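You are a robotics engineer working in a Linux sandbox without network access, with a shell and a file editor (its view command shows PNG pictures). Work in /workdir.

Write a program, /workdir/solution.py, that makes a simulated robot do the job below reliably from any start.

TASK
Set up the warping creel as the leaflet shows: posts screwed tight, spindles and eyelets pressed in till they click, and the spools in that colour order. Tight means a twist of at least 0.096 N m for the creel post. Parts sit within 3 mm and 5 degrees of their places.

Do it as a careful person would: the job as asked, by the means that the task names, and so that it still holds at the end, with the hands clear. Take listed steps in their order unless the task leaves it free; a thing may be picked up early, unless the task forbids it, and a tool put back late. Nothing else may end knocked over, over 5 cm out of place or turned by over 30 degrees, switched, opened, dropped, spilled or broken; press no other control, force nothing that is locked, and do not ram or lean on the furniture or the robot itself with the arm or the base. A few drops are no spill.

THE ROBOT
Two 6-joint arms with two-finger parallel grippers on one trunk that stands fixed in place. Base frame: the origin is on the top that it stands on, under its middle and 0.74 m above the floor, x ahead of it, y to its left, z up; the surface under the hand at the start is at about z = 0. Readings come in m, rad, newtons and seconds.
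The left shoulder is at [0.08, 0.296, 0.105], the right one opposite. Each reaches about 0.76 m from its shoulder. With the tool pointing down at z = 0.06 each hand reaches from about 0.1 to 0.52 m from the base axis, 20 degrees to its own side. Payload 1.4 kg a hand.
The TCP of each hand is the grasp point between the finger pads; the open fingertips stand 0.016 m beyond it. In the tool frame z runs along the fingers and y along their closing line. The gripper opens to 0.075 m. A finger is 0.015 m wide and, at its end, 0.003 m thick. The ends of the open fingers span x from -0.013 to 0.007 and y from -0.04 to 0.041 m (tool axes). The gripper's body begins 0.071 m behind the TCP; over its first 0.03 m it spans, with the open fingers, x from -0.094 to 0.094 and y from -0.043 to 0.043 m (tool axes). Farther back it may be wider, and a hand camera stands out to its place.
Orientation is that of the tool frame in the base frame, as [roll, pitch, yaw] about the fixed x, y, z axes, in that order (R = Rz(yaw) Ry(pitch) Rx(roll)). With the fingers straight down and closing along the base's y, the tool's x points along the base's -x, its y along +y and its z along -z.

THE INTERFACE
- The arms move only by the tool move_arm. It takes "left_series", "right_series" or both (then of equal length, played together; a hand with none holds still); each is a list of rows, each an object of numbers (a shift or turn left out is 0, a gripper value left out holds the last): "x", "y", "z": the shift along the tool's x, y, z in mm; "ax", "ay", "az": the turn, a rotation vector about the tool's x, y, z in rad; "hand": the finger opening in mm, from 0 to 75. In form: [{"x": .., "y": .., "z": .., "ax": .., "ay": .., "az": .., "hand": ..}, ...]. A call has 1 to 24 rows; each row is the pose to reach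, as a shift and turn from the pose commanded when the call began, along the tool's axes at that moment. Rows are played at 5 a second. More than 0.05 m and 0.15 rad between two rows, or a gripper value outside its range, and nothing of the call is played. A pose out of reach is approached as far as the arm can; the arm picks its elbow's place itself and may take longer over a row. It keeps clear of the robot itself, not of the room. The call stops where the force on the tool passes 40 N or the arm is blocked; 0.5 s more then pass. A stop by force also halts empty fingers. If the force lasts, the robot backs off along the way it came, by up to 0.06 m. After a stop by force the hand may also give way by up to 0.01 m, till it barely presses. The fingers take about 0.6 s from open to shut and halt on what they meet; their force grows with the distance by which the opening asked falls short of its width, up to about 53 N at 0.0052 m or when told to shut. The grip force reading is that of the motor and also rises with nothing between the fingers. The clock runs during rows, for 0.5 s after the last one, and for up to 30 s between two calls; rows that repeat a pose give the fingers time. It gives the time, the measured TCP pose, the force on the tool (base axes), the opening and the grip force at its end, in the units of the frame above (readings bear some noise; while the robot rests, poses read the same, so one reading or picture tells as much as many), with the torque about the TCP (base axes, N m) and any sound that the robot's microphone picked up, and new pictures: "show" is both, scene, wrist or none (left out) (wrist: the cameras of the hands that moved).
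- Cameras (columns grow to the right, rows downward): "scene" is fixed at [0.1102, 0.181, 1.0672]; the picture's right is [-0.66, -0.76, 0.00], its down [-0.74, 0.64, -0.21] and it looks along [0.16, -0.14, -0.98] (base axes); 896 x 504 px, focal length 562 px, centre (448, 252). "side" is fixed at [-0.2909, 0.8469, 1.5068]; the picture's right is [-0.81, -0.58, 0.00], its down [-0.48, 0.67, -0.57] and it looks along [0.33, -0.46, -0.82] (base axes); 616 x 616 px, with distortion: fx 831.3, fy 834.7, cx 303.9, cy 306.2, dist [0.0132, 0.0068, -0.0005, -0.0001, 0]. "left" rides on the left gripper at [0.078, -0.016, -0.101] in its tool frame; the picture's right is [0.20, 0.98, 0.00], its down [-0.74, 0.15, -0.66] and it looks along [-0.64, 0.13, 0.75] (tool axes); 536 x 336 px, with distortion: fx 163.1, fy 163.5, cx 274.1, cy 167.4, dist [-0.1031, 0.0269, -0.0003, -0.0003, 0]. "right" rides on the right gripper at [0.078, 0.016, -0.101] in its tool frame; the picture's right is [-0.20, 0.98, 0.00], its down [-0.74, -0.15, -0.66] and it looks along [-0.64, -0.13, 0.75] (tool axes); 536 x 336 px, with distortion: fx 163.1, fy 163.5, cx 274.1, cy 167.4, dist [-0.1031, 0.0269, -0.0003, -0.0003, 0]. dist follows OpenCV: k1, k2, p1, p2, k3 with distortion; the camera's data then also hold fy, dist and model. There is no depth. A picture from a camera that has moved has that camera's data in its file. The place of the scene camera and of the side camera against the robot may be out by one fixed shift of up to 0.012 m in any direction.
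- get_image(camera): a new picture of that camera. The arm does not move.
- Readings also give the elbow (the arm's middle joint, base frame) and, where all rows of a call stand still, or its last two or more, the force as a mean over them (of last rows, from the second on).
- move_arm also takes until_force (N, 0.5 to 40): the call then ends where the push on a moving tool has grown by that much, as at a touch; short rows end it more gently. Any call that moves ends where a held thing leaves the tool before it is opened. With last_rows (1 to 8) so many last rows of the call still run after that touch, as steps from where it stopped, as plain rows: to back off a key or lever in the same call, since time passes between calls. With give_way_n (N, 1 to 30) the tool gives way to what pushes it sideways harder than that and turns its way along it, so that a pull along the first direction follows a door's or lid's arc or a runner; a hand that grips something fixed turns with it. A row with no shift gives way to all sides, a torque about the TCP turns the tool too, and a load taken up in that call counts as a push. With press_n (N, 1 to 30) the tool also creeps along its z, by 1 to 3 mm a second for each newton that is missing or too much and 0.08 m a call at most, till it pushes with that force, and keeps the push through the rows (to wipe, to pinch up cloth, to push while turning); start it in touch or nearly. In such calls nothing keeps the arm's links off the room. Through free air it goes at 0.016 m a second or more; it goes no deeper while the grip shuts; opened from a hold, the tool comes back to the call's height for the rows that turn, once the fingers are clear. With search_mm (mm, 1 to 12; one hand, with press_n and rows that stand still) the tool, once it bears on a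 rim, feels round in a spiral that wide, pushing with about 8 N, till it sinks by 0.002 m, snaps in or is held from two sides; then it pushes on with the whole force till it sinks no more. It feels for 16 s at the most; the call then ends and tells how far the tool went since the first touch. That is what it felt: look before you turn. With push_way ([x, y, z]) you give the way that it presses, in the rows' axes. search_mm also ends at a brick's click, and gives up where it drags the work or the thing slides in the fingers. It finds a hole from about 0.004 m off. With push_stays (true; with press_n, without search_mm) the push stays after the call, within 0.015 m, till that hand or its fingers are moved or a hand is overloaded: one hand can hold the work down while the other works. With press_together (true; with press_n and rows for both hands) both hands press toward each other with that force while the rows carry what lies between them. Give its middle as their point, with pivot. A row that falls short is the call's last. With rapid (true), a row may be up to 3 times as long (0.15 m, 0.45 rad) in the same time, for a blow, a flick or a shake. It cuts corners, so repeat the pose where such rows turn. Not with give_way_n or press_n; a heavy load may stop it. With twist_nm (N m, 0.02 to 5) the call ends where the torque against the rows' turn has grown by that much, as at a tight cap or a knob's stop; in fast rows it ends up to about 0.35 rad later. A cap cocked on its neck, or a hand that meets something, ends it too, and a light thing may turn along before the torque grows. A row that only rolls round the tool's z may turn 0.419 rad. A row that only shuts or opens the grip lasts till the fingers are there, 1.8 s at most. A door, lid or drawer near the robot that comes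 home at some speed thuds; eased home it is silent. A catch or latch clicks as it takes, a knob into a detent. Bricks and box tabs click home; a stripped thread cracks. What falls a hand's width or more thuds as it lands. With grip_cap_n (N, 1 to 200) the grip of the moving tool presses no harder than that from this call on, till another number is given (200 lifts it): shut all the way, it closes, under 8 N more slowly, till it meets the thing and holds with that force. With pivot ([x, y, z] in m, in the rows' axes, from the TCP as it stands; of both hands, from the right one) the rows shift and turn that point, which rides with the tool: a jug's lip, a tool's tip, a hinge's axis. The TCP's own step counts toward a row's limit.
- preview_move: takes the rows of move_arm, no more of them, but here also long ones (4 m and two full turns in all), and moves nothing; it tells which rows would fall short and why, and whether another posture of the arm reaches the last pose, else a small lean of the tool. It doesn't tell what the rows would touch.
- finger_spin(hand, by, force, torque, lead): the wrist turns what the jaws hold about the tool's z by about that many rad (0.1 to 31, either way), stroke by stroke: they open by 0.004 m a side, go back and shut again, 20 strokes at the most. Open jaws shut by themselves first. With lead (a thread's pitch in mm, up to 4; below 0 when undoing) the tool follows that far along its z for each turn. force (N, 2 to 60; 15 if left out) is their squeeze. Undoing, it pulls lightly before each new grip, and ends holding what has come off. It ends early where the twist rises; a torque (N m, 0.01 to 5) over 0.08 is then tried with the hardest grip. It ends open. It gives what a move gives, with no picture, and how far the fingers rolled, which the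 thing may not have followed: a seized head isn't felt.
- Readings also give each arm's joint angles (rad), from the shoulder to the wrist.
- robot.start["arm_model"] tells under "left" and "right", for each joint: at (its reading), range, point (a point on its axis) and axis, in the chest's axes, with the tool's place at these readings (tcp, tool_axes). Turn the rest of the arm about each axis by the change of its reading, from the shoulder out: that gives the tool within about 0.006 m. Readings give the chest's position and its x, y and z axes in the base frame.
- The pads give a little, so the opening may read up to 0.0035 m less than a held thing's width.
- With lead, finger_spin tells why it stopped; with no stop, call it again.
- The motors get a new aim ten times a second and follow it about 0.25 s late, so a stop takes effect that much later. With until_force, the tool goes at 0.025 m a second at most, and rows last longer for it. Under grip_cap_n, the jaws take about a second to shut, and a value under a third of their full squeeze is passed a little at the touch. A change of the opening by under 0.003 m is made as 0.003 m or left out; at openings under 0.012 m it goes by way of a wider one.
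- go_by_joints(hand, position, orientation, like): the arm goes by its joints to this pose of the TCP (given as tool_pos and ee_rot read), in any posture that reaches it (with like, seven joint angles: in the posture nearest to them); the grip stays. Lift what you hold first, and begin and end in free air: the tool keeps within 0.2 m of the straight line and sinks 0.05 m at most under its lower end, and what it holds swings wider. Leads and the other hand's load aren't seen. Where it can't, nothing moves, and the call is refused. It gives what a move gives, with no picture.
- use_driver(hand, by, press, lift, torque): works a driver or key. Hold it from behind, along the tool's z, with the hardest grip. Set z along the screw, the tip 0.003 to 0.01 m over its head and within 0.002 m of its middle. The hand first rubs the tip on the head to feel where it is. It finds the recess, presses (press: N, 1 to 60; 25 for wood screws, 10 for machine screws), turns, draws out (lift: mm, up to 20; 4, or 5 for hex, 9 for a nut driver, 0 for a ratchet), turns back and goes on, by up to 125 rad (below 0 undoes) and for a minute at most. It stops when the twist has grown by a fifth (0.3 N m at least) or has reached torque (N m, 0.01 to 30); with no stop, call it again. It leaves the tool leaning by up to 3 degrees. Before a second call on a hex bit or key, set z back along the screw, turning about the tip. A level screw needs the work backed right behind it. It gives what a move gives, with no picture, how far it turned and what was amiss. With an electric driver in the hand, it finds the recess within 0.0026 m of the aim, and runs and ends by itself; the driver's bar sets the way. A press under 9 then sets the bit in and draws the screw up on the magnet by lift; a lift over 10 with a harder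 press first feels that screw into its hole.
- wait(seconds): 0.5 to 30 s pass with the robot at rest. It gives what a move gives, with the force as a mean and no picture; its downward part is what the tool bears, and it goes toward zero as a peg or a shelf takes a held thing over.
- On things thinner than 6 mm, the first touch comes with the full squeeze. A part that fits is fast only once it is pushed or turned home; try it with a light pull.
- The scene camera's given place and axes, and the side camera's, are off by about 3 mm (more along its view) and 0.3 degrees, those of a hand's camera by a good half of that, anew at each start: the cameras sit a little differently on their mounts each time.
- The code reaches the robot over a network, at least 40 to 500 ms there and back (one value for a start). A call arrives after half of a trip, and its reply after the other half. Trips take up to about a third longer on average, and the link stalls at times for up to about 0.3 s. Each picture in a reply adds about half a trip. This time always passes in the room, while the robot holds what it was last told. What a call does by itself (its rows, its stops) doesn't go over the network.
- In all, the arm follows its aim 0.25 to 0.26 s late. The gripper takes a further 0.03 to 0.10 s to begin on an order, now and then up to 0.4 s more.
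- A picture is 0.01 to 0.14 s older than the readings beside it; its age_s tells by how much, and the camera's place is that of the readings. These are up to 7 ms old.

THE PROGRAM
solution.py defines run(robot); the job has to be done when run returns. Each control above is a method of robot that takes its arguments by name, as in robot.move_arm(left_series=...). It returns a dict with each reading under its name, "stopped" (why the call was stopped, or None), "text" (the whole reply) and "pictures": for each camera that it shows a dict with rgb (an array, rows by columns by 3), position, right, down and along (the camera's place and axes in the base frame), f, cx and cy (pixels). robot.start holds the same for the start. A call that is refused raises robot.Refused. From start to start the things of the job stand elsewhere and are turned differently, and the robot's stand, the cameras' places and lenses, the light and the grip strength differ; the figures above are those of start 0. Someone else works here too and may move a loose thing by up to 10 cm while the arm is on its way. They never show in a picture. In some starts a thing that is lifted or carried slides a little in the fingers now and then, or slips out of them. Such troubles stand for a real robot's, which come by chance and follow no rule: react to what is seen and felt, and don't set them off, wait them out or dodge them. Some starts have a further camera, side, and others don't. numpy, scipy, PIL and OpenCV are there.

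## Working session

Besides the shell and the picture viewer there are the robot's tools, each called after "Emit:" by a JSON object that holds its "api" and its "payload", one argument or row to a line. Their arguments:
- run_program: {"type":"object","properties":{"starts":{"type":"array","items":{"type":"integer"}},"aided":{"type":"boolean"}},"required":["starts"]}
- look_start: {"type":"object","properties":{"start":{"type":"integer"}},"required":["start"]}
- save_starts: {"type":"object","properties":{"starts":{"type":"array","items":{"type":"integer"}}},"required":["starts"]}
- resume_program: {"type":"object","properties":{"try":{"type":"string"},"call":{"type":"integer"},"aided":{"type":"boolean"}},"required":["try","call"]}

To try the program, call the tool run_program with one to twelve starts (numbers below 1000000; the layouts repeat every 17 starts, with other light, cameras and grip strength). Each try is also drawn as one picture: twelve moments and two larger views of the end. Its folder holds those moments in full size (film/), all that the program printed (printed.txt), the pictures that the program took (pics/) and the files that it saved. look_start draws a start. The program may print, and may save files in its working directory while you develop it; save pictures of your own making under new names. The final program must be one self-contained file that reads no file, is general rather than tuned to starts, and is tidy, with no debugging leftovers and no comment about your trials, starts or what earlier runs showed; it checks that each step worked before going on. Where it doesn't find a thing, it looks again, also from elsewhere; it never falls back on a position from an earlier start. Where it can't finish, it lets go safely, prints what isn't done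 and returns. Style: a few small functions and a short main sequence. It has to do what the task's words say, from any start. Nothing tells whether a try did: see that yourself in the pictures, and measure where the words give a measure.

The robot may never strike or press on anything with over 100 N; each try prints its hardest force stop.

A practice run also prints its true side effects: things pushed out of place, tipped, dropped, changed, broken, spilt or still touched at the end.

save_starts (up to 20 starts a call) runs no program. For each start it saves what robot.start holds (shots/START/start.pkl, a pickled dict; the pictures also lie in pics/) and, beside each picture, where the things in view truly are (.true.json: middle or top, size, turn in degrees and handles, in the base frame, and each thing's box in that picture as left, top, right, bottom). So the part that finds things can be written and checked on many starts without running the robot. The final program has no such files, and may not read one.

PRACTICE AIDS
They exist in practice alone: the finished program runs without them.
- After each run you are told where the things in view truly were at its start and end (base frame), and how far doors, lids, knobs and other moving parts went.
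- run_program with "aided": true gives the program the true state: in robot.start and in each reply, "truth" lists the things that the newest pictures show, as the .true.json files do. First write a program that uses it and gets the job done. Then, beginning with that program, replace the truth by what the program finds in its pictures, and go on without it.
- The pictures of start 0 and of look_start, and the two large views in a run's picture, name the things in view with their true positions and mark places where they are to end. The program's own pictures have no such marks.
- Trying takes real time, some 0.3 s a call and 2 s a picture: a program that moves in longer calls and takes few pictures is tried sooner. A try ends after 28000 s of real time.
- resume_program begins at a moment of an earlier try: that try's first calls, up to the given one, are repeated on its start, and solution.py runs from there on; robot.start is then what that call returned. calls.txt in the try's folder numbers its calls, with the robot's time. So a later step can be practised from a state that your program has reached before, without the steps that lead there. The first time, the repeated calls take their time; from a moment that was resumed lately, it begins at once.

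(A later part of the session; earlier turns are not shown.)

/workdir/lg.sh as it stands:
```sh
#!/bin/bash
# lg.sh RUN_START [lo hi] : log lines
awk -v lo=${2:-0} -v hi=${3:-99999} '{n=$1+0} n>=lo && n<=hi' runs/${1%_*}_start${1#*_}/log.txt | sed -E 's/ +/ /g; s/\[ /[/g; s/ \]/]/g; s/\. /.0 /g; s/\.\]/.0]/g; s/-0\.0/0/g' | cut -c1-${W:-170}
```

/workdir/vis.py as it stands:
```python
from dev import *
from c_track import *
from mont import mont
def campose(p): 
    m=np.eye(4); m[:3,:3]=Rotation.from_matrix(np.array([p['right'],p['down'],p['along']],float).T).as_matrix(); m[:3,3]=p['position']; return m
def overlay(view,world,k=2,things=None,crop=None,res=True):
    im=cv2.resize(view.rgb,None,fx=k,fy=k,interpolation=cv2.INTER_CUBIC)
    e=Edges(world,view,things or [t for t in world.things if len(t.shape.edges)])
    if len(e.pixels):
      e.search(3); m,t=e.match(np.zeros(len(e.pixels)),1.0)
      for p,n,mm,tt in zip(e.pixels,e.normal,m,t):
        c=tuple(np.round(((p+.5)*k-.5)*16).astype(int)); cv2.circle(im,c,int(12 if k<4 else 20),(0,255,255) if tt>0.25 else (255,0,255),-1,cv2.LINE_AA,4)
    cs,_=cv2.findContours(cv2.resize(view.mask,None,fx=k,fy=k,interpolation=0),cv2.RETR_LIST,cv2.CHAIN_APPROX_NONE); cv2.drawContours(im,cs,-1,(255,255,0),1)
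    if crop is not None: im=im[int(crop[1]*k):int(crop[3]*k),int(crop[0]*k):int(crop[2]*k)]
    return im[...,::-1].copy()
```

```bash
cd /workdir; cat src/b_shape.py; cat lc.sh; cat cmp.py; sed -n 1,60p show.py
```

```text
from a_geo import *

# ---------------------------------------------------------------- shapes of the things

PALETTE = {'table': (70, 95, 75), 'cherry': (172, 98, 55), 'birch': (178, 152, 108), 'china': (215, 205, 195),
           'label': (205, 192, 165), 'hole': (40, 25, 15), 'blue': (35, 68, 140), 'white': (195, 180, 145),
           'red': (160, 35, 25), 'yellow': (205, 150, 20), 'steel': (105, 100, 92), 'unknown': (0, 0, 0)}
COLOUR = {name: i for i, name in enumerate(PALETTE)}
ROW = (0.099, 0.033, -0.033, -0.099)
POST_ROW = (0.142, -0.142)
BASE_TOP, POST_HEIGHT, RAIL_HEIGHT, TRAY_FLOOR = 0.034, 0.149, 0.02, 0.008


class Shape:
    """Solid boxes and rods (about the z axis), with the edges that show in a picture."""

    def __init__(self, colour, spacing=4 * MM, steel_below=-np.inf):
        self.colour, self.spacing, self.seen, self.steel_below = COLOUR[colour], spacing, colour != 'unknown', steel_below
        self.boxes, self.rods, self.edges = [], [], np.zeros((0, 13))

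    def edge(self, points, tangent, face_a, face_b, mark=-1):
        rows = np.hstack(np.broadcast_arrays(points, tangent, face_a, face_b))
        self.edges = np.vstack([self.edges, np.c_[rows, np.full(len(rows), mark)]])

    def line(self, a, b, face_a, face_b, mark=-1):
        n = max(2, int(norm(b - a) / self.spacing))
        self.edge(a + (b - a) * ((np.arange(n) + 0.5) / n)[:, None], unit(b - a), face_a, face_b, mark)

    def outline(self, lo, hi, z, mark=-1, side=0):
        corners = np.array([[lo[0], lo[1], z], [hi[0], lo[1], z], [hi[0], hi[1], z], [lo[0], hi[1], z]])
        for a, b in zip(corners, np.roll(corners, -1, 0)):
            outward = np.cross(unit(b - a), Z)
            self.line(a, b, outward if side else Z, side * Z if side else Z, mark)
        return corners

    def box(self, lo, hi, solid=True, seen=True):
        if solid:
            self.boxes.append(np.array([lo, hi], float))
        if seen:
            self.outline(lo, hi, hi[2], side=1)
            for corner in self.outline(lo, hi, lo[2], side=-1):
                sign = np.sign(corner - np.add(lo, hi) / 2)
                self.line(corner, corner + Z * (hi[2] - lo[2]), X * sign, Y * sign)
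        return self

    def circle(self, centre, radius, side=0, mark=-1):
        n = int(np.clip(4 * np.pi * radius / self.spacing, 12, 28))
        out = np.array([heading(a) for a in np.arange(n) * 2 * np.pi / n])
        self.edge(centre + radius * out, np.cross(Z, out), out if side else Z, side * Z if side else Z, mark)

    def rod(self, z0, z1, radius, bevel=0.0):
        self.rods.append(np.array([z0, z1, radius, bevel]))
        self.circle(z0 * Z, radius - bevel, side=-1)
        self.circle(z1 * Z, radius - bevel, side=1)
        return self

    def holes(self, places, z, radius):
        for x, y in places:
            self.circle(np.array([x, y, z - 0.3 * MM]), radius, mark=COLOUR['hole'])
        return self

    def flanks(self, eye):
        """Edge points where the rods turn away from an eye at this place."""
        rows = [self.edges[:0]]
        for z0, z1, radius, bevel in self.rods:
            n = max(2, int((z1 - z0) / self.spacing))
            heights = np.interp((np.arange(n) + 0.5) / n, [0, 1], [z0 + bevel, z1 - bevel])
            swing = np.arccos(min(1, radius / max(np.hypot(eye[0], eye[1]), 1e-9)))
            for sign in (1, -1):
                out = heading(np.arctan2(eye[1], eye[0]) + sign * swing)
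                rows.append(np.c_[radius * out + heights[:, None] * Z,
                                  np.tile(np.r_[Z, unit(eye * [1, 1, 0]), out, -1], (n, 1))])
        return np.vstack(rows)

    def edges_from(self, eye):
        """Edge points that face an eye at this place: point, tangent, two face normals and mark."""
        rows = np.vstack([self.edges, self.flanks(eye)])
        sight = unit(eye - rows[:, :3])
        return rows[np.maximum((sight * rows[:, 6:9]).sum(1), (sight * rows[:, 9:12]).sum(1)) > 0.12]

    @cached_property
    def sketch(self):
        """A few points of the outline as seen from along x; each tangent is as long as the piece that it stands for."""
        rows = np.vstack([self.edges, self.flanks(9 * X)])
        if self.rods:
            rows = rows[self.distance(rows[:, :3] + MM * (rows[:, 6:9] + rows[:, 9:12])) > 0]
            rows[:, 3:6] *= np.where(rows[:, 5:6] == 0, np.hypot(rows[:, :1], rows[:, 1:2]).clip(0, 0.02) * 0.3 / self.spacing, 1)
        every = len(rows) // 70 + 1
        rows[:, 3:6] *= every * self.spacing
        return rows[::every]

    @cached_property
    def core(self):
        """A few points well inside the rods."""
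        return np.array([Z * (z0 + share * (z1 - z0)) + 0.55 * radius * heading(8 * share + i)
                         for i, (z0, z1, radius, _) in enumerate(self.rods) for share in (0.2, 0.5, 0.8)])

    def distance(self, p):
        """Signed distance of points from the solid."""
        best = np.full(p.shape[:-1], 9.0)
        for lo, hi in self.boxes:
            d = np.maximum(lo - p, p - hi)
            best = np.minimum(best, norm(np.maximum(d, 0), axis=-1) + np.minimum(d.max(-1), 0))
        for z0, z1, radius, _ in self.rods:
            a, b = np.hypot(p[..., 0], p[..., 1]) - radius, np.maximum(z0 - p[..., 2], p[..., 2] - z1)
            best = np.minimum(best, np.hypot(np.maximum(a, 0), np.maximum(b, 0)) + np.minimum(np.maximum(a, b), 0))
        return best

    def entry(self, eye, rays, skin=0.0):
        """How far rays from an eye run till they enter the solid less its skin; inf if they miss."""
        best = np.full(len(rays), np.inf)
        rays = np.where(np.abs(rays) < 1e-9, 1e-9, rays)
        for lo, hi in self.boxes:
            a, b = (lo + skin - eye) / rays, (hi - skin - eye) / rays
            near, far = np.minimum(a, b).max(1), np.maximum(a, b).min(1)
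            best = np.where((near < far) & (near > 0), np.minimum(best, near), best)
        for z0, z1, radius, bevel in self.rods:
            flat = rays[:, 0] ** 2 + rays[:, 1] ** 2
            middle = -(rays[:, :2] @ eye[:2]) / flat
            square = middle ** 2 - (eye[:2] @ eye[:2] - (radius - skin - bevel * (skin > 0)) ** 2) / flat
            half = np.sqrt(np.maximum(square, 0))
            a, b = (z0 + skin - eye[2]) / rays[:, 2], (z1 - skin - eye[2]) / rays[:, 2]
            near, far = np.maximum(middle - half, np.minimum(a, b)), np.minimum(middle + half, np.maximum(a, b))
            best = np.where((near < far) & (near > 0), np.minimum(best, near), best)
        return best

    @cached_property
    def balls(self):
        """Balls (x, y, z, radius) that roughly fill the solid."""
        balls = [(*point, 0) for point in self.edges[::2, :3]]
        for z0, z1, radius, _ in self.rods:
            if z1 - z0 > 2 * radius:
                balls += [(0, 0, z, radius) for z in np.linspace(z0 + radius, z1 - radius, int((z1 - z0) / radius))]
        return np.array(balls)

    @cached_property
    def bounds(self):
        return np.array([f(np.vstack(self.boxes + [[[-r, -r, a], [r, r, b]] for a, b, r, _ in self.rods]), 0)
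                         for f in (np.min, np.max)])


def tray_shape(half_length, block, holes, hole_radius):
    shape, (a, b), rim, top = Shape('birch', 6 * MM), (half_length, 0.11), 0.005, 0.012
    shape.box((-a, -b, 0), (a, b, top), solid=False).box((-a, -b, 0), (a, b, TRAY_FLOOR), seen=False)
    for lo, hi in (((-a, -b), (rim - a, b)), ((a - rim, -b), (a, b)), ((-a, -b), (a, rim - b)), ((-a, b - rim), (a, b))):
        shape.box((*lo, 0), (*hi, top), seen=False)
    return shape.box(*block).holes(holes, block[1][2], hole_radius)


def base_shape():
    shape = Shape('cherry', 5 * MM).box((-0.06, -0.16, 0), (0.06, 0.16, BASE_TOP))
    return shape.holes([(0, y) for y in ROW], BASE_TOP, 0.004).holes([(0, y) for y in POST_ROW], BASE_TOP, 0.0034)


def label_shape():
    shape, lo, hi = Shape('label', 5 * MM), (-0.0548, -0.04, BASE_TOP), (-0.0366, 0.04, BASE_TOP + 0.0008)
    shape.box(lo, hi, seen=False).outline(lo, hi, hi[2])
    return shape


def leaflet_shape():
    shape = Shape('label', 12 * MM)
    shape.box((0, -0.21, 0), (0.002, 0.21, 0.297), seen=False)
    for left, right, low, high in ((0.21, -0.21, 0, 0.297), (0.1008, -0.1008, 0.138, 0.2666), (-0.1046, -0.196, 0.046, 0.08)):
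        corners = np.array([(0, left, low), (0, right, low), (0, right, high), (0, left, high)])
        for a, b in zip(corners, np.roll(corners, -1, 0)):
            shape.line(a, b, -X, -X)
    return shape


POST_PLACES = ((0.045, 0), (0.045, -0.07))
SPINDLE_PLACES = tuple((x, y) for x in (-0.115, -0.045) for y in (0, -0.07))
EYELET_PLACES = tuple((-0.105, y) for y in (-0.069, -0.023, 0.023, 0.069))
SHAPES = {
    'base': base_shape(),
    'label': label_shape(),
    'spindle board': tray_shape(0.165, ((-0.14, -0.092, TRAY_FLOOR), (0.07, 0.022, 0.028)), SPINDLE_PLACES, 0.0043),
    'spool board': tray_shape(0.14, ((-0.125, -0.09, TRAY_FLOOR), (-0.085, 0.09, 0.026)), EYELET_PLACES, 0.0065),
    'rail': Shape('cherry').box((-0.156, -0.015, 0), (0.156, 0.015, RAIL_HEIGHT))
                           .holes([(x, 0) for x in ROW], RAIL_HEIGHT, 0.0059),
    'post': Shape('cherry', steel_below=-0.0011).rod(-0.011, -0.001, 0.003).rod(-0.001, POST_HEIGHT, 0.0099).rod(POST_HEIGHT, 0.161, 0.0045),
    'spindle': Shape('birch', 3 * MM).rod(-0.017, 0, 0.004).rod(0, 0.005, 0.014).rod(0.005, 0.093, 0.006),
    'eyelet': Shape('china', 2 * MM).rod(-0.014, 0, 0.006).rod(0, 0.012, 0.0095),
    'leaflet': leaflet_shape(),
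    'wall': Shape('unknown').box((0.15, -1, 0), (0.5, 1, 1), seen=False),
    'unseen': Shape('unknown').box((0.2, -1, 0), (1, 1, 0.2), seen=False).box((0.48, -1, 0), (1, 1, 0.3), seen=False)
                              .box((0.58, -1, 0), (1, 1, 1), seen=False),
    'mast': Shape('unknown').rod(0, 0.045, 0.075).rod(0, 1, 0.045),
    'foot': Shape('unknown').box((-0.055, -0.115, 0), (0.055, 0.115, 0.037), seen=False).rod(0, 0.165, 0.057),
    **{colour: Shape(colour).rod(0, 0.072, 0.023, 0.002).holes([(0, 0)], 0.072, 0.007)
       for colour in ('blue', 'white', 'red', 'yellow')},
}


def finger_balls():
    """Balls (x, y, z, radius) that fill one finger, y counted from its pad."""
    balls, z = [], 0.0135
    while z > -0.066:
        radius = np.interp(z, [-0.06, 0.015], [0.0115, 0.0017])
        lo = np.interp(z, [-0.066, -0.05, -0.035, 0.015], [-0.096, -0.07, -0.052, -0.009]) + radius
        hi = 0.006 - radius
        balls += [(x, radius + 0.055 * (0.015 - z), z, radius) for x in np.linspace(lo, hi, 2 + int((hi - lo) / (1.6 * radius + MM)))]
        z -= 1.3 * radius + MM
    return np.array(balls)


FINGER = finger_balls()
PALM = np.array([(x, y, -0.083, 0.012) for x in np.linspace(-0.086, -0.004, 5) for y in np.linspace(-0.038, 0.038, 5)]
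                + [(x, y, -0.072, 0.011) for x in (-0.008, -0.04, -0.07) for y in np.linspace(-0.03, 0.03, 4)]
                + [(-0.044, 0, z, 0.032) for z in (-0.11, -0.135, -0.16)] + [(-0.08, 0, -0.11, 0.022)]
                + [(x, 0, -0.123 + 0.13 * x, 0.013) for x in np.linspace(-0.005, 0.065, 5)])
LINK_BALLS = {1: np.array([(0, 0, z, 0.045) for z in np.linspace(0.08, 0.264, 4)]),
              2: np.array([(0.245 * t, 0, 0.06, 0.04) for t in np.linspace(0, 1, 6)]),
              3: np.array([(0.035, 0, 0.03, 0.045), (0.074, 0, 0.06, 0.04), (0.074, 0, 0, 0.036)])}


def hand_balls(side, opening):
    finger = FINGER + [0, opening / 2, 0, 0]
    return np.vstack([finger, finger * [1, -1, 1, 1], PALM, [0.086, -0.017 if side == 'left' else 0.017, -0.11, 0.018]])
#!/bin/bash
# compact log
W=${W:-120} ./lg.sh "$@" | grep -v -E "${X:-locate|push}" | sed -E 's/^ ?[0-9]+ [0-9]+ (near|sink|push)/\1/; s/^ ?([0-9]+) [0-9]+ unfitted look (.).*/U\1\2/; s/^ ?([0-9]+) [0-9]+ /\1 /' | awk '{ if ($1=="near"||$1=="sink"||$1=="push"||$1 ~ /^U[0-9]/) printf " | %s", $0; else printf "\n%s", $0}' | cut -c1-${C:-330}; echo
"""cmp.py RUN lo-hi : held thing, estimate against truth, relative to the base"""
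from show import *
np.set_printoptions(precision=1,suppress=True,linewidth=170)
NAME={'post':('creel post',.078),'spindle':('creel spindle',.0375),'eyelet':('guide eyelet',-.001),'rail':('guide rail',.01),**dict.fromkeys(('blue','red','white','yellow'),('warp spool',.036))}
d=rundir(sys.argv[1]); lo,hi=map(int,sys.argv[2].split('-')); B=None
for r in looks(d):
    T=r['truth'] or []
    for t in T:
        if t['name']=='creel base': B=pose(np.array(t['centre'])*[1,1,0],Z*(t['yaw']+90)*DEG)
    if not lo<=r['n']<=hi: continue
    b=[t[1] for t in r['things'] if t[0]=='base'][0]; o='%d %s %s'%(r['n'],r['name'][0],'' if r['fitted'] else 'UNFIT')
    for t in r['things']:
        if t[4]=='hand' and B is not None:
            name,h=NAME[t[0]]; c=apply(inv(b)@t[1],Z*h); U=[u for u in T if u['name']==name]
            if U:
                u=min(U,key=lambda u:norm(apply(inv(B),u['centre'])-c)); o+=' %s est %s err %s tilt est %.1f true %s'%(t[0],c/MM,(c-apply(inv(B),u['centre']))/MM,np.arccos(t[1][2,2])/DEG,u['tilt'])
    print(o)
"""show.py RUN call... [-z kind] : overlays of recorded looks"""
import sys,glob,pickle; sys.path[:0]=['/workdir','/workdir/src']
from c_track import *
from vis import overlay
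from mont import mont
def looks(d):
    out=[]
    with open(d+'/looks.pkl','rb') as f:
        while True:
            try: out.append(pickle.load(f))
            except EOFError: break
    fs=sorted((f for f in glob.glob(d+'/pics/*.png') if not f.split('/')[-1].startswith('000')),key=lambda f:int(f.split('/')[-1].split('_')[0]))
    real=[r for r in out if r['n']>0]
    for r,f in zip(real[::-1],fs[::-1]): r['file']=f
    for r in out: r.setdefault('file',d+'/pics/000_scene.png')
    return out
def rundir(r): return glob.glob('/workdir/runs/%s*'%r)[0] if '_' not in r else glob.glob('/workdir/runs/%s_start%s'%tuple(r.split('_')))[0]
def rebuild(d,rec):
    w=World(); f=rec['file']
    v=View(dict(rgb=cv2.imread(f)[...,::-1].copy(),f=rec['focal'][0],fy=rec['focal'][1],cx=rec['centre'][0]+.5,cy=rec['centre'][1]+.5,dist=rec['dist']),Node(w,rec['pose']),np.unpackbits(rec['mask'])[:np.prod(rec['size'])].reshape(rec['size']))
    for t in rec['things']: Node(w,t[1],kind=t[0])
    return w,v
if __name__=='__main__':
    a=sys.argv[1:]; opt={}
    for k in('-z','-k','-c','-r','-w'):
        if k in a: i=a.index(k); opt[k]=a[i+1]; del a[i:i+2]
    d=rundir(a[0]); L=looks(d); want=[]
    for x in a[1:]:
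        lo,hi=(x.split('-')*2)[:2] if '-' in x else (x,x); want+=[r for r in L if int(lo)<=r['n']<=int(hi)]
    ims=[]
    for r in want:
        w,v=rebuild(d,r); k=float(opt.get('-k',1.5 if r['name']!='scene' else .9)); crop=None
        if '-z' in opt:
            z=opt['-z']
            if ',' in z: p=np.array(list(map(float,z.split(','))))/1000
            else: p=[apply(t[1],Z*SHAPES[t[0]].bounds[0,2]) for t in r['things'] if t[4]=='hand'][0]
            c=v.project(p); h=int(opt.get('-w',45)); c=np.clip(c,h,np.array(r['size'][::-1])-h); crop=[*(c-h),*(c+h)]; k=float(opt.get('-k',4))
        ims.append(overlay(v,w,k,crop=crop))
        if '-r' in opt: im=cv2.resize(v.rgb,None,fx=k,fy=k,interpolation=cv2.INTER_CUBIC)[...,::-1]; ims[-1]=im if crop is None else im[int(crop[1]*k):int(crop[3]*k),int(crop[0]*k):int(crop[2]*k)]
        print(r['n'],r['name'],r['fitted'],' '.join('%s:%.0f/%.0f'%(t[0][:3],t[3][1],t[3][0]) for t in r['things'] if t[3] is not None and t[3][0]>3))
    mont(ims,int(opt.get('-c',4 if '-z' in opt else 2)),'/workdir/v/m.png',labels=['%d %s'%(r['n'],r['name']) for r in want])
```

```bash
cd /workdir; export OMP_NUM_THREADS=1; ./lc.sh 021_45 740 900; python cmp.py 021_45 770-860
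```

```text
747 eyelet [246.6 -31.8 8.7] left merit 7.9 [-3.0 -11.0 -1.0 0.0 127.3 127.3] rest
754 reached [-0.6 0.2 0.4] [-0.7 -0.5 0.4]
755 gripped 25.7 [-0.8 0.9 -1.1 0 -0.1 0.1]
770 eyelet [152.5 -16.0 9.5] left merit 13.7 [-9.0 0.0 3.5 0.0 90.0 0.0] 
776 reached [-0.9 -0.4 -0.5] [0.7 0.9 2.1]
777 gripped 17.9 [0 0.3 -0.7 0 -0.1 -0.1]
785 hover 0 0 [0.3 -1.2 34.4] in hand [2.6 0.1 8.9 0 -92.6 0.0] | near [-0.2 -0.8 16.4]
788 hover 0 1 [0 0.3 16.3] in hand [2.4 0.1 9.2 0.0 -92.5 0.0] | sink 5 [0.1 1.2 13.7] [0.9 -0.5 2.0]
792 hover 0 2 [0.4 0.5 24.2] in hand [2.7 0.1 8.9 0.0 -92.5 0.0] | near [0.8 0.4 17.9] | sink 5 [-1.2 0.8 13.9] [0.0 0.3 2.7]
797 hover 0 3 [0.9 -0.3 23.8] in hand [3.3 0.1 8.9 0.0 -93.2 0.1] | near [0.1 -0.3 16.5] | sink 5 [-0.6 0.7 13.2] [1.4 -2.6 4.7]
802 hover 0 4 [1.2 0.1 25.1] in hand [3.5 0.1 9.3 0.0 -94.2 0.1] | near [0.1 -0.3 18.1] | sink 5 [-1.5 -0.1 13.0] [0.8 1.4 2.7]
807 hover 0 5 [0.3 0.3 25.6] in hand [3.4 0.1 9.6 0.0 -94.2 0.1] | near [1.0 -0.1 18.8] | sink 5 [-0.8 -0.1 12.8] [1.0 1.1 1.7]
812 hover 0 6 [0.5 -1.5 26.4] in hand [3.2 0.1 8.6 0.0 -94.4 0.1] | near [-0.2 -0.1 18.6] | sink 5 [-1.2 2.5 13.4] [0.8 -1.0 3.0]
817 hover 0 7 [0.9 1.1 25.9] in hand [2.9 0.1 8.9 0.0 -95.3 0.1] | near [-0.9 -1.4 18.8] | sink 5 [-1.5 -0.3 13.5] [0.4 -2.2 1.9]
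822 hover 0 8 [0 -1.2 26.6] in hand [2.9 0.1 8.6 0.0 -95.7 0.0] | near [1.4 -0.1 19.9] | sink 5 [0.3 1.0 12.8] [-0.1 1.1 2.7]
827 hover 0 9 [3.0 2.6 26.1] in hand [2.1 0.1 9.1 0.0 -95.9 0.0] | near [-1.6 0.2 18.6] | sink 5 [-3.0 1.4 14.3] [0.7 0.5 2.8]
832 hover 0 10 [-1.5 0.4 26.0] in hand [2.3 0.0 8.9 0.0 -96.3 0.0] | near [0.9 -2.6 20.0] | sink 5 [0.4 -1.5 13.9] [0.1 -1.9 3.0]
837 hover 0 11 [2.4 -1.2 25.2] in hand [2.4 0 9.0 0.0 -96.5 0.1] | near [0.0 1.1 18.1] | near [0.5 1.4 19.1] | sink 5 [0.1 2.7 13.9] [0.5 -1.5 2.8]
843 hover 0 12 [2.3 4.1 26.7] in hand [1.5 0 9.0 0.0 -98.4 0.0] | near [-1.9 -1.0 18.7] | sink 5 [-2.6 -1.2 15.1] [1.1 0.1 3.0]
846 SNAG the eyelet does not go in
860 eyelet [456.6 182.7 9.8] left merit 14.2 [-9.5 0.0 5.9 0.0 105.0 0.0] 
864 reached [-0.3 0.1 0.0] [0.5 -0.3 2.3]
865 gripped 17.9 [-0.1 0.5 -3.0 -0.1 -0.1 0.1]
873 hover 0 0 [1.6 0.7 33.3] in hand [2.7 -0.1 10.0 0 -107.7 -0.1] | near [0.2 -0.1 15.3]
876 hover 0 1 [0.8 -0.3 15.0] in hand [2.7 -0.1 10.5 0 -107.6 -0.1] | near [-0.1 0.2 19.5] | sink 5 [0.1 0.3 13.2] [0.1 1.1 0.7]
881 hover 0 2 [1.4 -0.3 26.0] in hand [2.5 -0.1 10.7 0 -107.9 0] | near [-0.4 -0.4 20.0] | sink 5 [0.3 0.9 13.4] [1.6 -2.3 1.9]
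886 hover 0 3 [0 -1.0 25.3] in hand [2.9 -0.1 10.0 0 -108.5 0] | near [0.3 -1.0 18.6] | sink 5 [-0.5 0.4 13.3] [0.7 -2.8 2.8]
891 hover 0 4 [0.8 -0.3 25.3] in hand [3.0 -0.1 10.0 0 -108.9 0] | near [0.4 -0.6 18.7] | sink 5 [-0.3 -0.4 12.8] [1.7 -0.9 2.6]
896 hover 0 5 [0.8 -0.7 25.5] in hand [3.0 -0.1 9.9 0.0 -108.9 0] | near [0.3 0 18.4] | sink 5 [-0.2 0.3 12.5] [0.4 -2.5 1.9]

770 r 
775 l 
779 l  eyelet est [-120.2 -203.8   31.6] err [ 1.1 -0.2  0.6] tilt est 92.8 true 90
784 l  eyelet est [  1.1  98.3 236.7] err [2.  0.3 0.7] tilt est 1.9 true 3
785 r  eyelet est [  0.6  98.2 236.4] err [1.6 0.2 0.4] tilt est 1.7 true 3
787 l  eyelet est [  0.1  99.4 218.2] err [ 0.8 -0.8  0.2] tilt est 0.7 true 0
788 r  eyelet est [  0.4  99.5 218.4] err [ 1.  -0.7  0.4] tilt est 0.7 true 0
791 l  eyelet est [  0.9  99.9 226.4] err [ 1.5 -0.3  0.4] tilt est 0.5 true 0
792 r  eyelet est [  0.7  99.9 226.3] err [ 1.4 -0.3  0.3] tilt est 0.6 true 0
796 l  eyelet est [  1.   99.  225.7] err [ 1.3 -0.2 -0.3] tilt est 0.4 true 1
797 r  eyelet est [  1.3  99.2 225.9] err [ 1.6 -0.1 -0.1] tilt est 0.5 true 1
801 l  eyelet est [  1.   99.6 227. ] err [ 1.4  0.3 -1. ] tilt est 0.5 true 0
802 r  eyelet est [  1.3  99.7 227.3] err [ 1.6  0.4 -0.7] tilt est 0.8 true 0
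806 l  eyelet est [  0.5  99.5 227.6] err [ 1.8  0.6 -0.4] tilt est 0.6 true 1
807 r  eyelet est [  0.7  99.6 227.8] err [ 2.   0.6 -0.2] tilt est 0.5 true 1
811 l  eyelet est [  2.3  98.2 229.2] err [2.  0.8 0.2] tilt est 0.4 true 1
812 r  eyelet est [  1.3  98.  228.5] err [ 1.   0.6 -0.5] tilt est 0.2 true 1
816 l  eyelet est [  0.4 100.5 227.8] err [ 1.1  0.2 -0.2] tilt est 0.3 true 1
817 r  eyelet est [  0.7 100.6 228. ] err [1.4 0.4 0. ] tilt est 0.5 true 1
821 l  eyelet est [  1.1  98.2 229. ] err [ 2.1  0.1 -0. ] tilt est 0.2 true 2
822 r  eyelet est [  0.8  98.1 228.8] err [ 1.7  0.1 -0.2] tilt est 0.1 true 2
826 l  eyelet est [  2.8 102.8 228.4] err [2.3 0.  1.4] tilt est 0.1 true 3
827 r  eyelet est [  2.4 102.7 228.2] err [ 1.8 -0.1  0.2] tilt est 0.2 true 3
831 l  eyelet est [ -0.6  99.3 228.5] err [2.9 0.  0.5] tilt est 0.6 true 3
832 r  eyelet est [ -1.2  99.2 228.1] err [ 2.3 -0.1  0.1] tilt est 0.4 true 3
836 l  eyelet est [  3.3  99.  227.5] err [2.4 0.3 0.5] tilt est 0.2 true 3
837 r  eyelet est [  3.1  98.9 227.3] err [2.2 0.2 0.3] tilt est 0.3 true 3
842 l  eyelet est [  1.8 104.  229.3] err [2.5 0.6 1.3] tilt est 1.5 true 3
843 r  eyelet est [  0.9 103.8 228.9] err [1.6 0.4 0.9] tilt est 1.5 true 3
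852 l  eyelet est [103.1  78.5  26.5] err [ 0.2 -0.3 -1.5] tilt est 90.0 true 95
855 l 
858 l 
860 l 
```

```bash
cd /workdir; export OMP_NUM_THREADS=1; python show.py 021_45 787-797 880-881 -z held -w 40 -k 5 -c 4
```

```text
787 left True rai:46/109 pos:21/32 spi:1/13 eye:3/8
788 right True bas:41/60 spi:38/55 spo:11/17 lab:18/25 rai:57/84 blu:3/7 whi:2/7 eye:0/4
791 left True rai:46/109 pos:21/29 eye:6/16
792 right True bas:41/60 spi:38/53 spo:11/17 lab:17/25 rai:60/90 blu:3/7 whi:2/7 eye:1/3
796 left True rai:46/109 pos:21/31 eye:5/15
797 right True bas:41/60 spi:39/53 spo:10/16 lab:17/24 rai:61/90 blu:3/7 whi:3/7 eye:2/4
880 left True spi:28/37 rai:38/61 pos:18/33 spi:0/7 eye:7/18
881 right True bas:41/57 spi:46/68 lab:15/19 rai:62/82 eye:1/3
```

View /workdir/v/m.png

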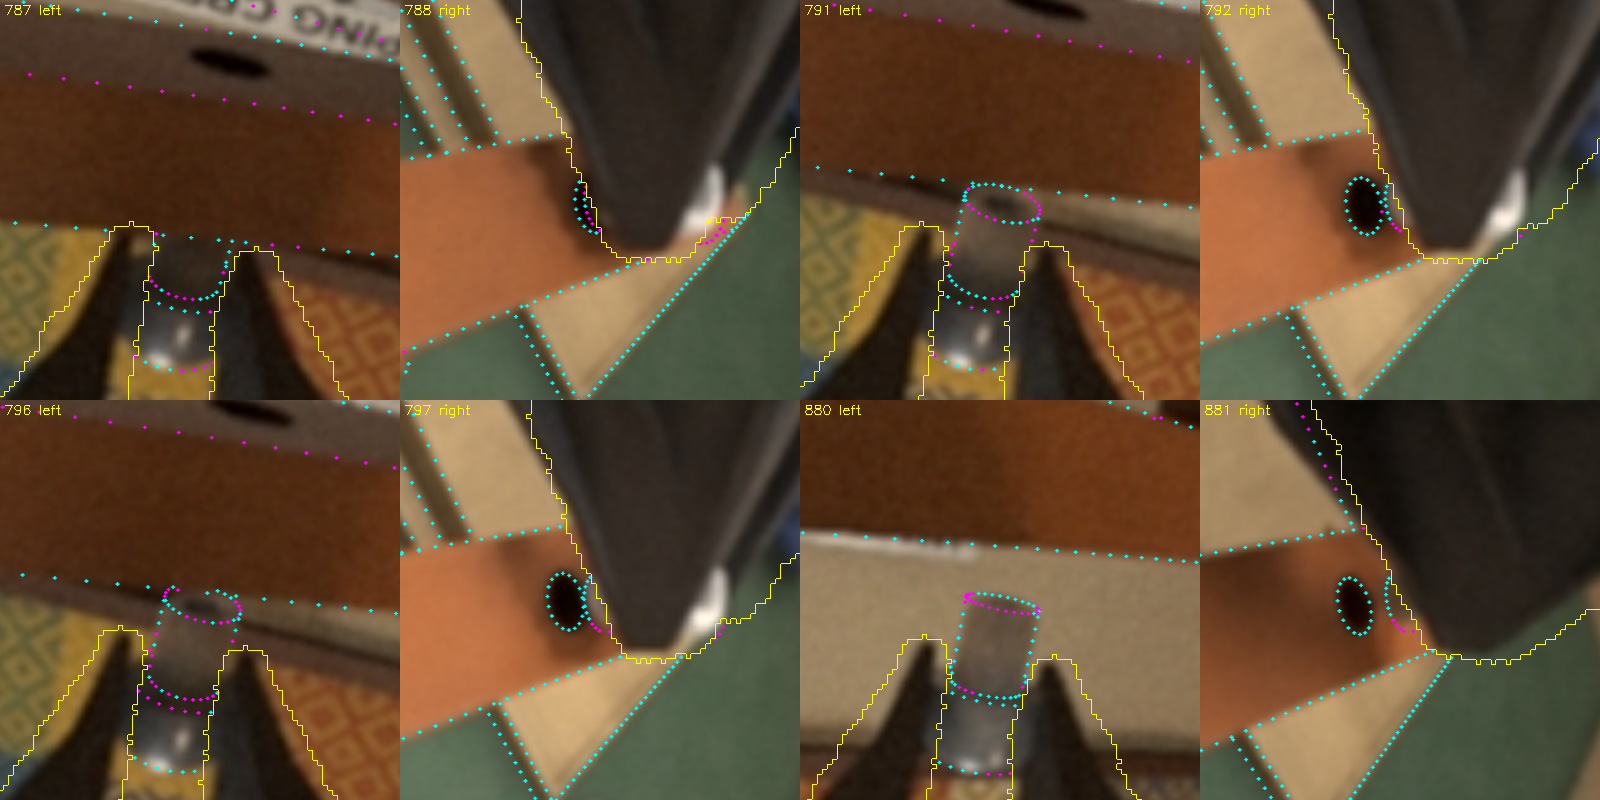

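```bash
cd /workdir; export OMP_NUM_THREADS=1; python cmp.py 021_45 865-1190 | awk 'NR%2==0' | head -70
```

```text
872 l  eyelet est [  1.2 100.1 235.4] err [1.5 0.8 0.4] tilt est 1.5 true 3
875 l  eyelet est [  1.3  99.  217.1] err [1.3 0.7 0.1] tilt est 0.7 true 1
880 l  eyelet est [  1.7  99.3 228.2] err [2.4 2.2 1.2] tilt est 0.3 true 1
885 l  eyelet est [  1.6  99.1 227.9] err [2.3 2.  0.9] tilt est 0.3 true 0
890 l  eyelet est [  1.5  99.4 227.6] err [2.2 2.3 0.6] tilt est 0.1 true 0
895 l  eyelet est [  1.6  99.  227.8] err [2.2 1.9 0.8] tilt est 0.4 true 1
900 l  eyelet est [  1.9  99.4 229.3] err [1.6 2.  0.3] tilt est 0.9 true 1
905 l  eyelet est [  0.3 100.4 228.4] err [1.9 0.5 0.4] tilt est 0.4 true 1
910 l  eyelet est [  0.3  97.6 228. ] err [1.9 0.8 1. ] tilt est 0.3 true 1
915 l  eyelet est [  3.  100.8 228.1] err [2.5 1.2 1.1] tilt est 0.4 true 1
920 l  eyelet est [ -1.5  99.9 228.2] err [2.  0.6 0.2] tilt est 0.5 true 1
925 l  eyelet est [  2.2  97.6 228.3] err [1.6 1.1 0.3] tilt est 0.7 true 1
930 l  eyelet est [  2.2 102.4 228.9] err [2.  1.8 0.9] tilt est 0.2 true 1
940 l  eyelet est [-103.7   59.9   27. ] err [ 0.3  0.6 -1. ] tilt est 89.5 true 91
947 r 
952 r 
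960 l  eyelet est [  1.7 100.4 243.7] err [2.1 1.1 1.7] tilt est 1.2 true 6
966 l  eyelet est [  4.9  99.6 223.3] err [4.9 1.3 1.3] tilt est 0.3 true 6
974 l  eyelet est [ -2.6 101.7 220.1] err [2.1 1.9 1.1] tilt est 1.1 true 6
982 l  eyelet est [ -0.6 101.4 219.3] err [3.2 1.2 2.3] tilt est 0.9 true 8
990 l  eyelet est [ -2.9 101.2 221.9] err [4.1 1.1 2.9] tilt est 1.1 true 8
996 l  eyelet est [ -2.2 101.8 224.5] err [3.8 1.3 2.5] tilt est 0.6 true 9
1004 l  eyelet est [ -0.8 100.8 221.2] err [3.9 0.9 3.2] tilt est 1.0 true 8
1008 l  eyelet est [ -2.7 101.3 221.2] err [4.  2.1 4.2] tilt est 1.5 true 9
1015 l  eyelet est [ -2.9  99.6 220.9] err [3.5 1.3 3.9] tilt est 0.8 true 9
1020 l  eyelet est [  0.3 101.9 223. ] err [4.2 1.7 5. ] tilt est 0.2 true 9
1028 l  eyelet est [ -4.3 102.2 222.8] err [5.  1.7 3.8] tilt est 0.1 true 10
1036 l  eyelet est [  0.4 100.3 220.4] err [4.  1.1 5.4] tilt est 0.2 true 10
1044 l  eyelet est [ -3.4 104.2 223.4] err [4.6 1.2 5.4] tilt est 0.3 true 10
1054 r  eyelet est [-100.   -66.2   34.1] err [-0.8  5.  -2.9] tilt est 89.8 true 79
1061 r 
1065 r 
1070 r 
1077 l  eyelet est [  0.2  98.8 241.4] err [ 0.5 -0.4  2.4] tilt est 0.9 true 20
1083 l  eyelet est [  5.4  99.1 217.5] err [ 3.  -1.1  1.5] tilt est 0.7 true 22
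1091 l  eyelet est [ -2.   98.7 234.5] err [-0.7 -0.3  2.5] tilt est 0.4 true 21
1099 l  eyelet est [ -2.3  98.8 235. ] err [ 0.3 -0.8  2. ] tilt est 0.6 true 22
1109 r  eyelet est [ 163.2 -235.8   37.9] err [ 2.7 -0.2  0.9] tilt est 89.6 true 113
1116 l 
1122 l 
1129 l  eyelet est [ -0.1  98.4 236.5] err [-1.1 -0.9 -0.5] tilt est 0.9 true 7
1132 l  eyelet est [  0.3 100.  220.8] err [-1.6 -2.  -0.2] tilt est 0.3 true 6
1136 l  eyelet est [  1.2  99.2 227.9] err [-1.6 -1.  -0.1] tilt est 0.4 true 6
1141 l  eyelet est [  0.6  99.2 228.3] err [-1.8 -1.9  0.3] tilt est 0.2 true 5
1146 l  eyelet est [  0.7 100.1 228.5] err [-1.7 -1.   1.5] tilt est 0.3 true 4
1151 l  eyelet est [  0.2 100.3 228.8] err [-1.7 -1.7  0.8] tilt est 0.3 true 4
1156 l  eyelet est [  0.6 100.2 229.2] err [-1.3 -1.8  1.2] tilt est 0.4 true 3
1161 l  eyelet est [  0.4 100.4 228.5] err [-2.  -0.7  1.5] tilt est 0.2 true 2
1166 l  eyelet est [  0.1  98.2 228.9] err [-0.9 -1.   1.9] tilt est 0.3 true 2
1171 l  eyelet est [  1.6 101.8 228.8] err [-1.2 -0.6  1.8] tilt est 0.0 true 1
1176 l  eyelet est [ -1.3 100.1 228.9] err [-1.5 -1.   1.9] tilt est 0.5 true 1
1181 l  eyelet est [  2.5  97.6 229.1] err [-1.2 -0.8  2.1] tilt est 0.3 true 2
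1186 l  eyelet est [  0.5 102.3 228.1] err [-1.  -0.6  1.1] tilt est 0.1 true 2
```

```bash
cd /workdir; export OMP_NUM_THREADS=1; cat e4.py; ./lc.sh 021_44 150 330
```

```text
from mv import *
np.set_printoptions(precision=1)
run,lo,hi=sys.argv[1],int(sys.argv[2]),int(sys.argv[3])
for m in moves(run):
    if lo<=m['n']<=hi and (len(sys.argv)<5 or m['side']==sys.argv[4]):
        print(m['n'],m['side'][0],[w for w in m['who'] if w not in('steer','play','<genexpr>')][-1][:6],len(m['aims']),'moved',(m['q']-m['q0'])/DEG,'way',''.join('+' if w>.5 else '-' if w<-.5 else '0' for w in m['way']),'strain',(m['aims'][-1]-m['q'])/DEG)

156 stroke 0.69 torque 0.03 [0.1 -0.2 2.7 0.5 0.1 0.0]
164 stroke 1.37 torque 00 [0.1 -0.2 2.6 0.4 0.1 0.0]
172 stroke 2.06 torque 0.02 [0.0 -0.2 2.0 0.4 0.1 0.0]
180 stroke 2.74 torque 0.02 [0.0 -0.2 1.3 0.5 0.1 0.0]
188 stroke 3.43 torque 0.03 [0.0 -0.2 0.8 0.4 0.1 0.0]
196 stroke 4.12 torque 0.11 [0.0 -0.2 0.1 0.4 0.1 0.0]
200 !! ['stopped in row 4 (left hand): the held thing left the tool; the commanded pose is now the measured one']
205 stroke 4.80 torque 0.02 [0.0 -0.2 -0.1 0.4 0.1 0.0]
213 stroke 5.49 torque 0.32 [0 -0.2 -0.1 0.4 0.1 0.0]
221 stroke 6.17 torque 0.27 [0 -0.2 0 0.4 0.1 0.0]
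222 CHECKPOINT 1 cpu 53
227 spindle [130.3 474.3 16.1] left merit 13.6 [6.0 0.0 56.1 0 -115.0 0] 
231 reached [-5.8 3.3 5.3] [-2.0 0.4 1.2]
234 reached [-3.5 2.5 2.3] [-0.7 -1.5 2.1]
237 reached [-2.2 -0.2 1.8] [-0.8 -0.4 2.0]
238 gripped 10.9 [1.4 -2.0 1.3 0.5 0.6 -0.1]
245 slide [0.0 0.0 -7.0 0 0.0 0.0] 1.3890899992363632
245 hover 0 0 [-5.5 1.4 43.4] in hand [-45.9 -0.2 29.3 -0.3 115.2 0.4] | near [-4.1 4.6 27.2] | near [-1.1 1.0 24.2] | near [-0.7 0.5 22.9]
250 hover 0 1 [-0.8 -0.5 22.5] in hand [-46.4 -0.2 29.5 -0.3 114.9 0.4] | sink 5 [-0.5 -0.3 14.4] [-1.5 -0.9 2.3]
254 hover 0 2 [-0.7 2.9 32.1] in hand [-46.6 -0.2 29.6 -0.3 114.8 0.4] | near [-0.3 0.9 23.5] | sink 5 [-0.2 0.4 13.9] [-6.9 2.5 0.0] | sink 11 [0.1 0.6 9.2] [-3.1 0.7 2.4]
259 seen [-0.2 0.5 9.0]
260 down [0.2 -0.1 4.3] [-1.0 -1.4 1.4]
264 seated [0.0 0.2 -1.2 -0.3 -0.3 0.0] 2
274 press left lean 11 [0.0 3.9 5.6 0.2 -1.7 0.4]
279 !! ['heard: snap']
282 CHECKPOINT 2 cpu 65
287 spindle [212.5 826.5 11.2] left merit 14.2 [7.7 0.0 44.1 0 -125.0 0] 
291 reached [-8.6 4.7 11.8] [-0.2 0.6 1.4]
294 reached [-4.1 0.3 3.7] [-0.8 -1.4 0.0]
297 reached [-3.5 1.2 5.9] [-0.4 0.3 1.3]
298 SNAG the fingers do not get round the spindle
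302 spindle [226.9 723.3 14.9] left merit 11.1 [-9.2 0.0 27.4 0.0 65.0 0.0] rest
305 reached [-7.2 4.0 9.6] [-1.1 0.0 1.5]
308 reached [-3.3 1.4 3.4] [0.2 1.9 1.1]
311 reached [-3.1 0.6 3.9] [-0.1 0.3 1.5]
312 SNAG the fingers do not get round the spindle
316 spindle [375.9 487.7 17.1] left merit 11.1 [-11.2 0.0 16.0 0.0 85.0 0.0] rest
319 reached [-7.4 5.8 4.6] [-1.0 0.9 2.2]
322 reached [-3.0 2.0 1.3] [-0.6 1.0 1.2]
323 gripped 10.7 [-1.1 -3.3 1.3 0.9 0.1 0.3]
```

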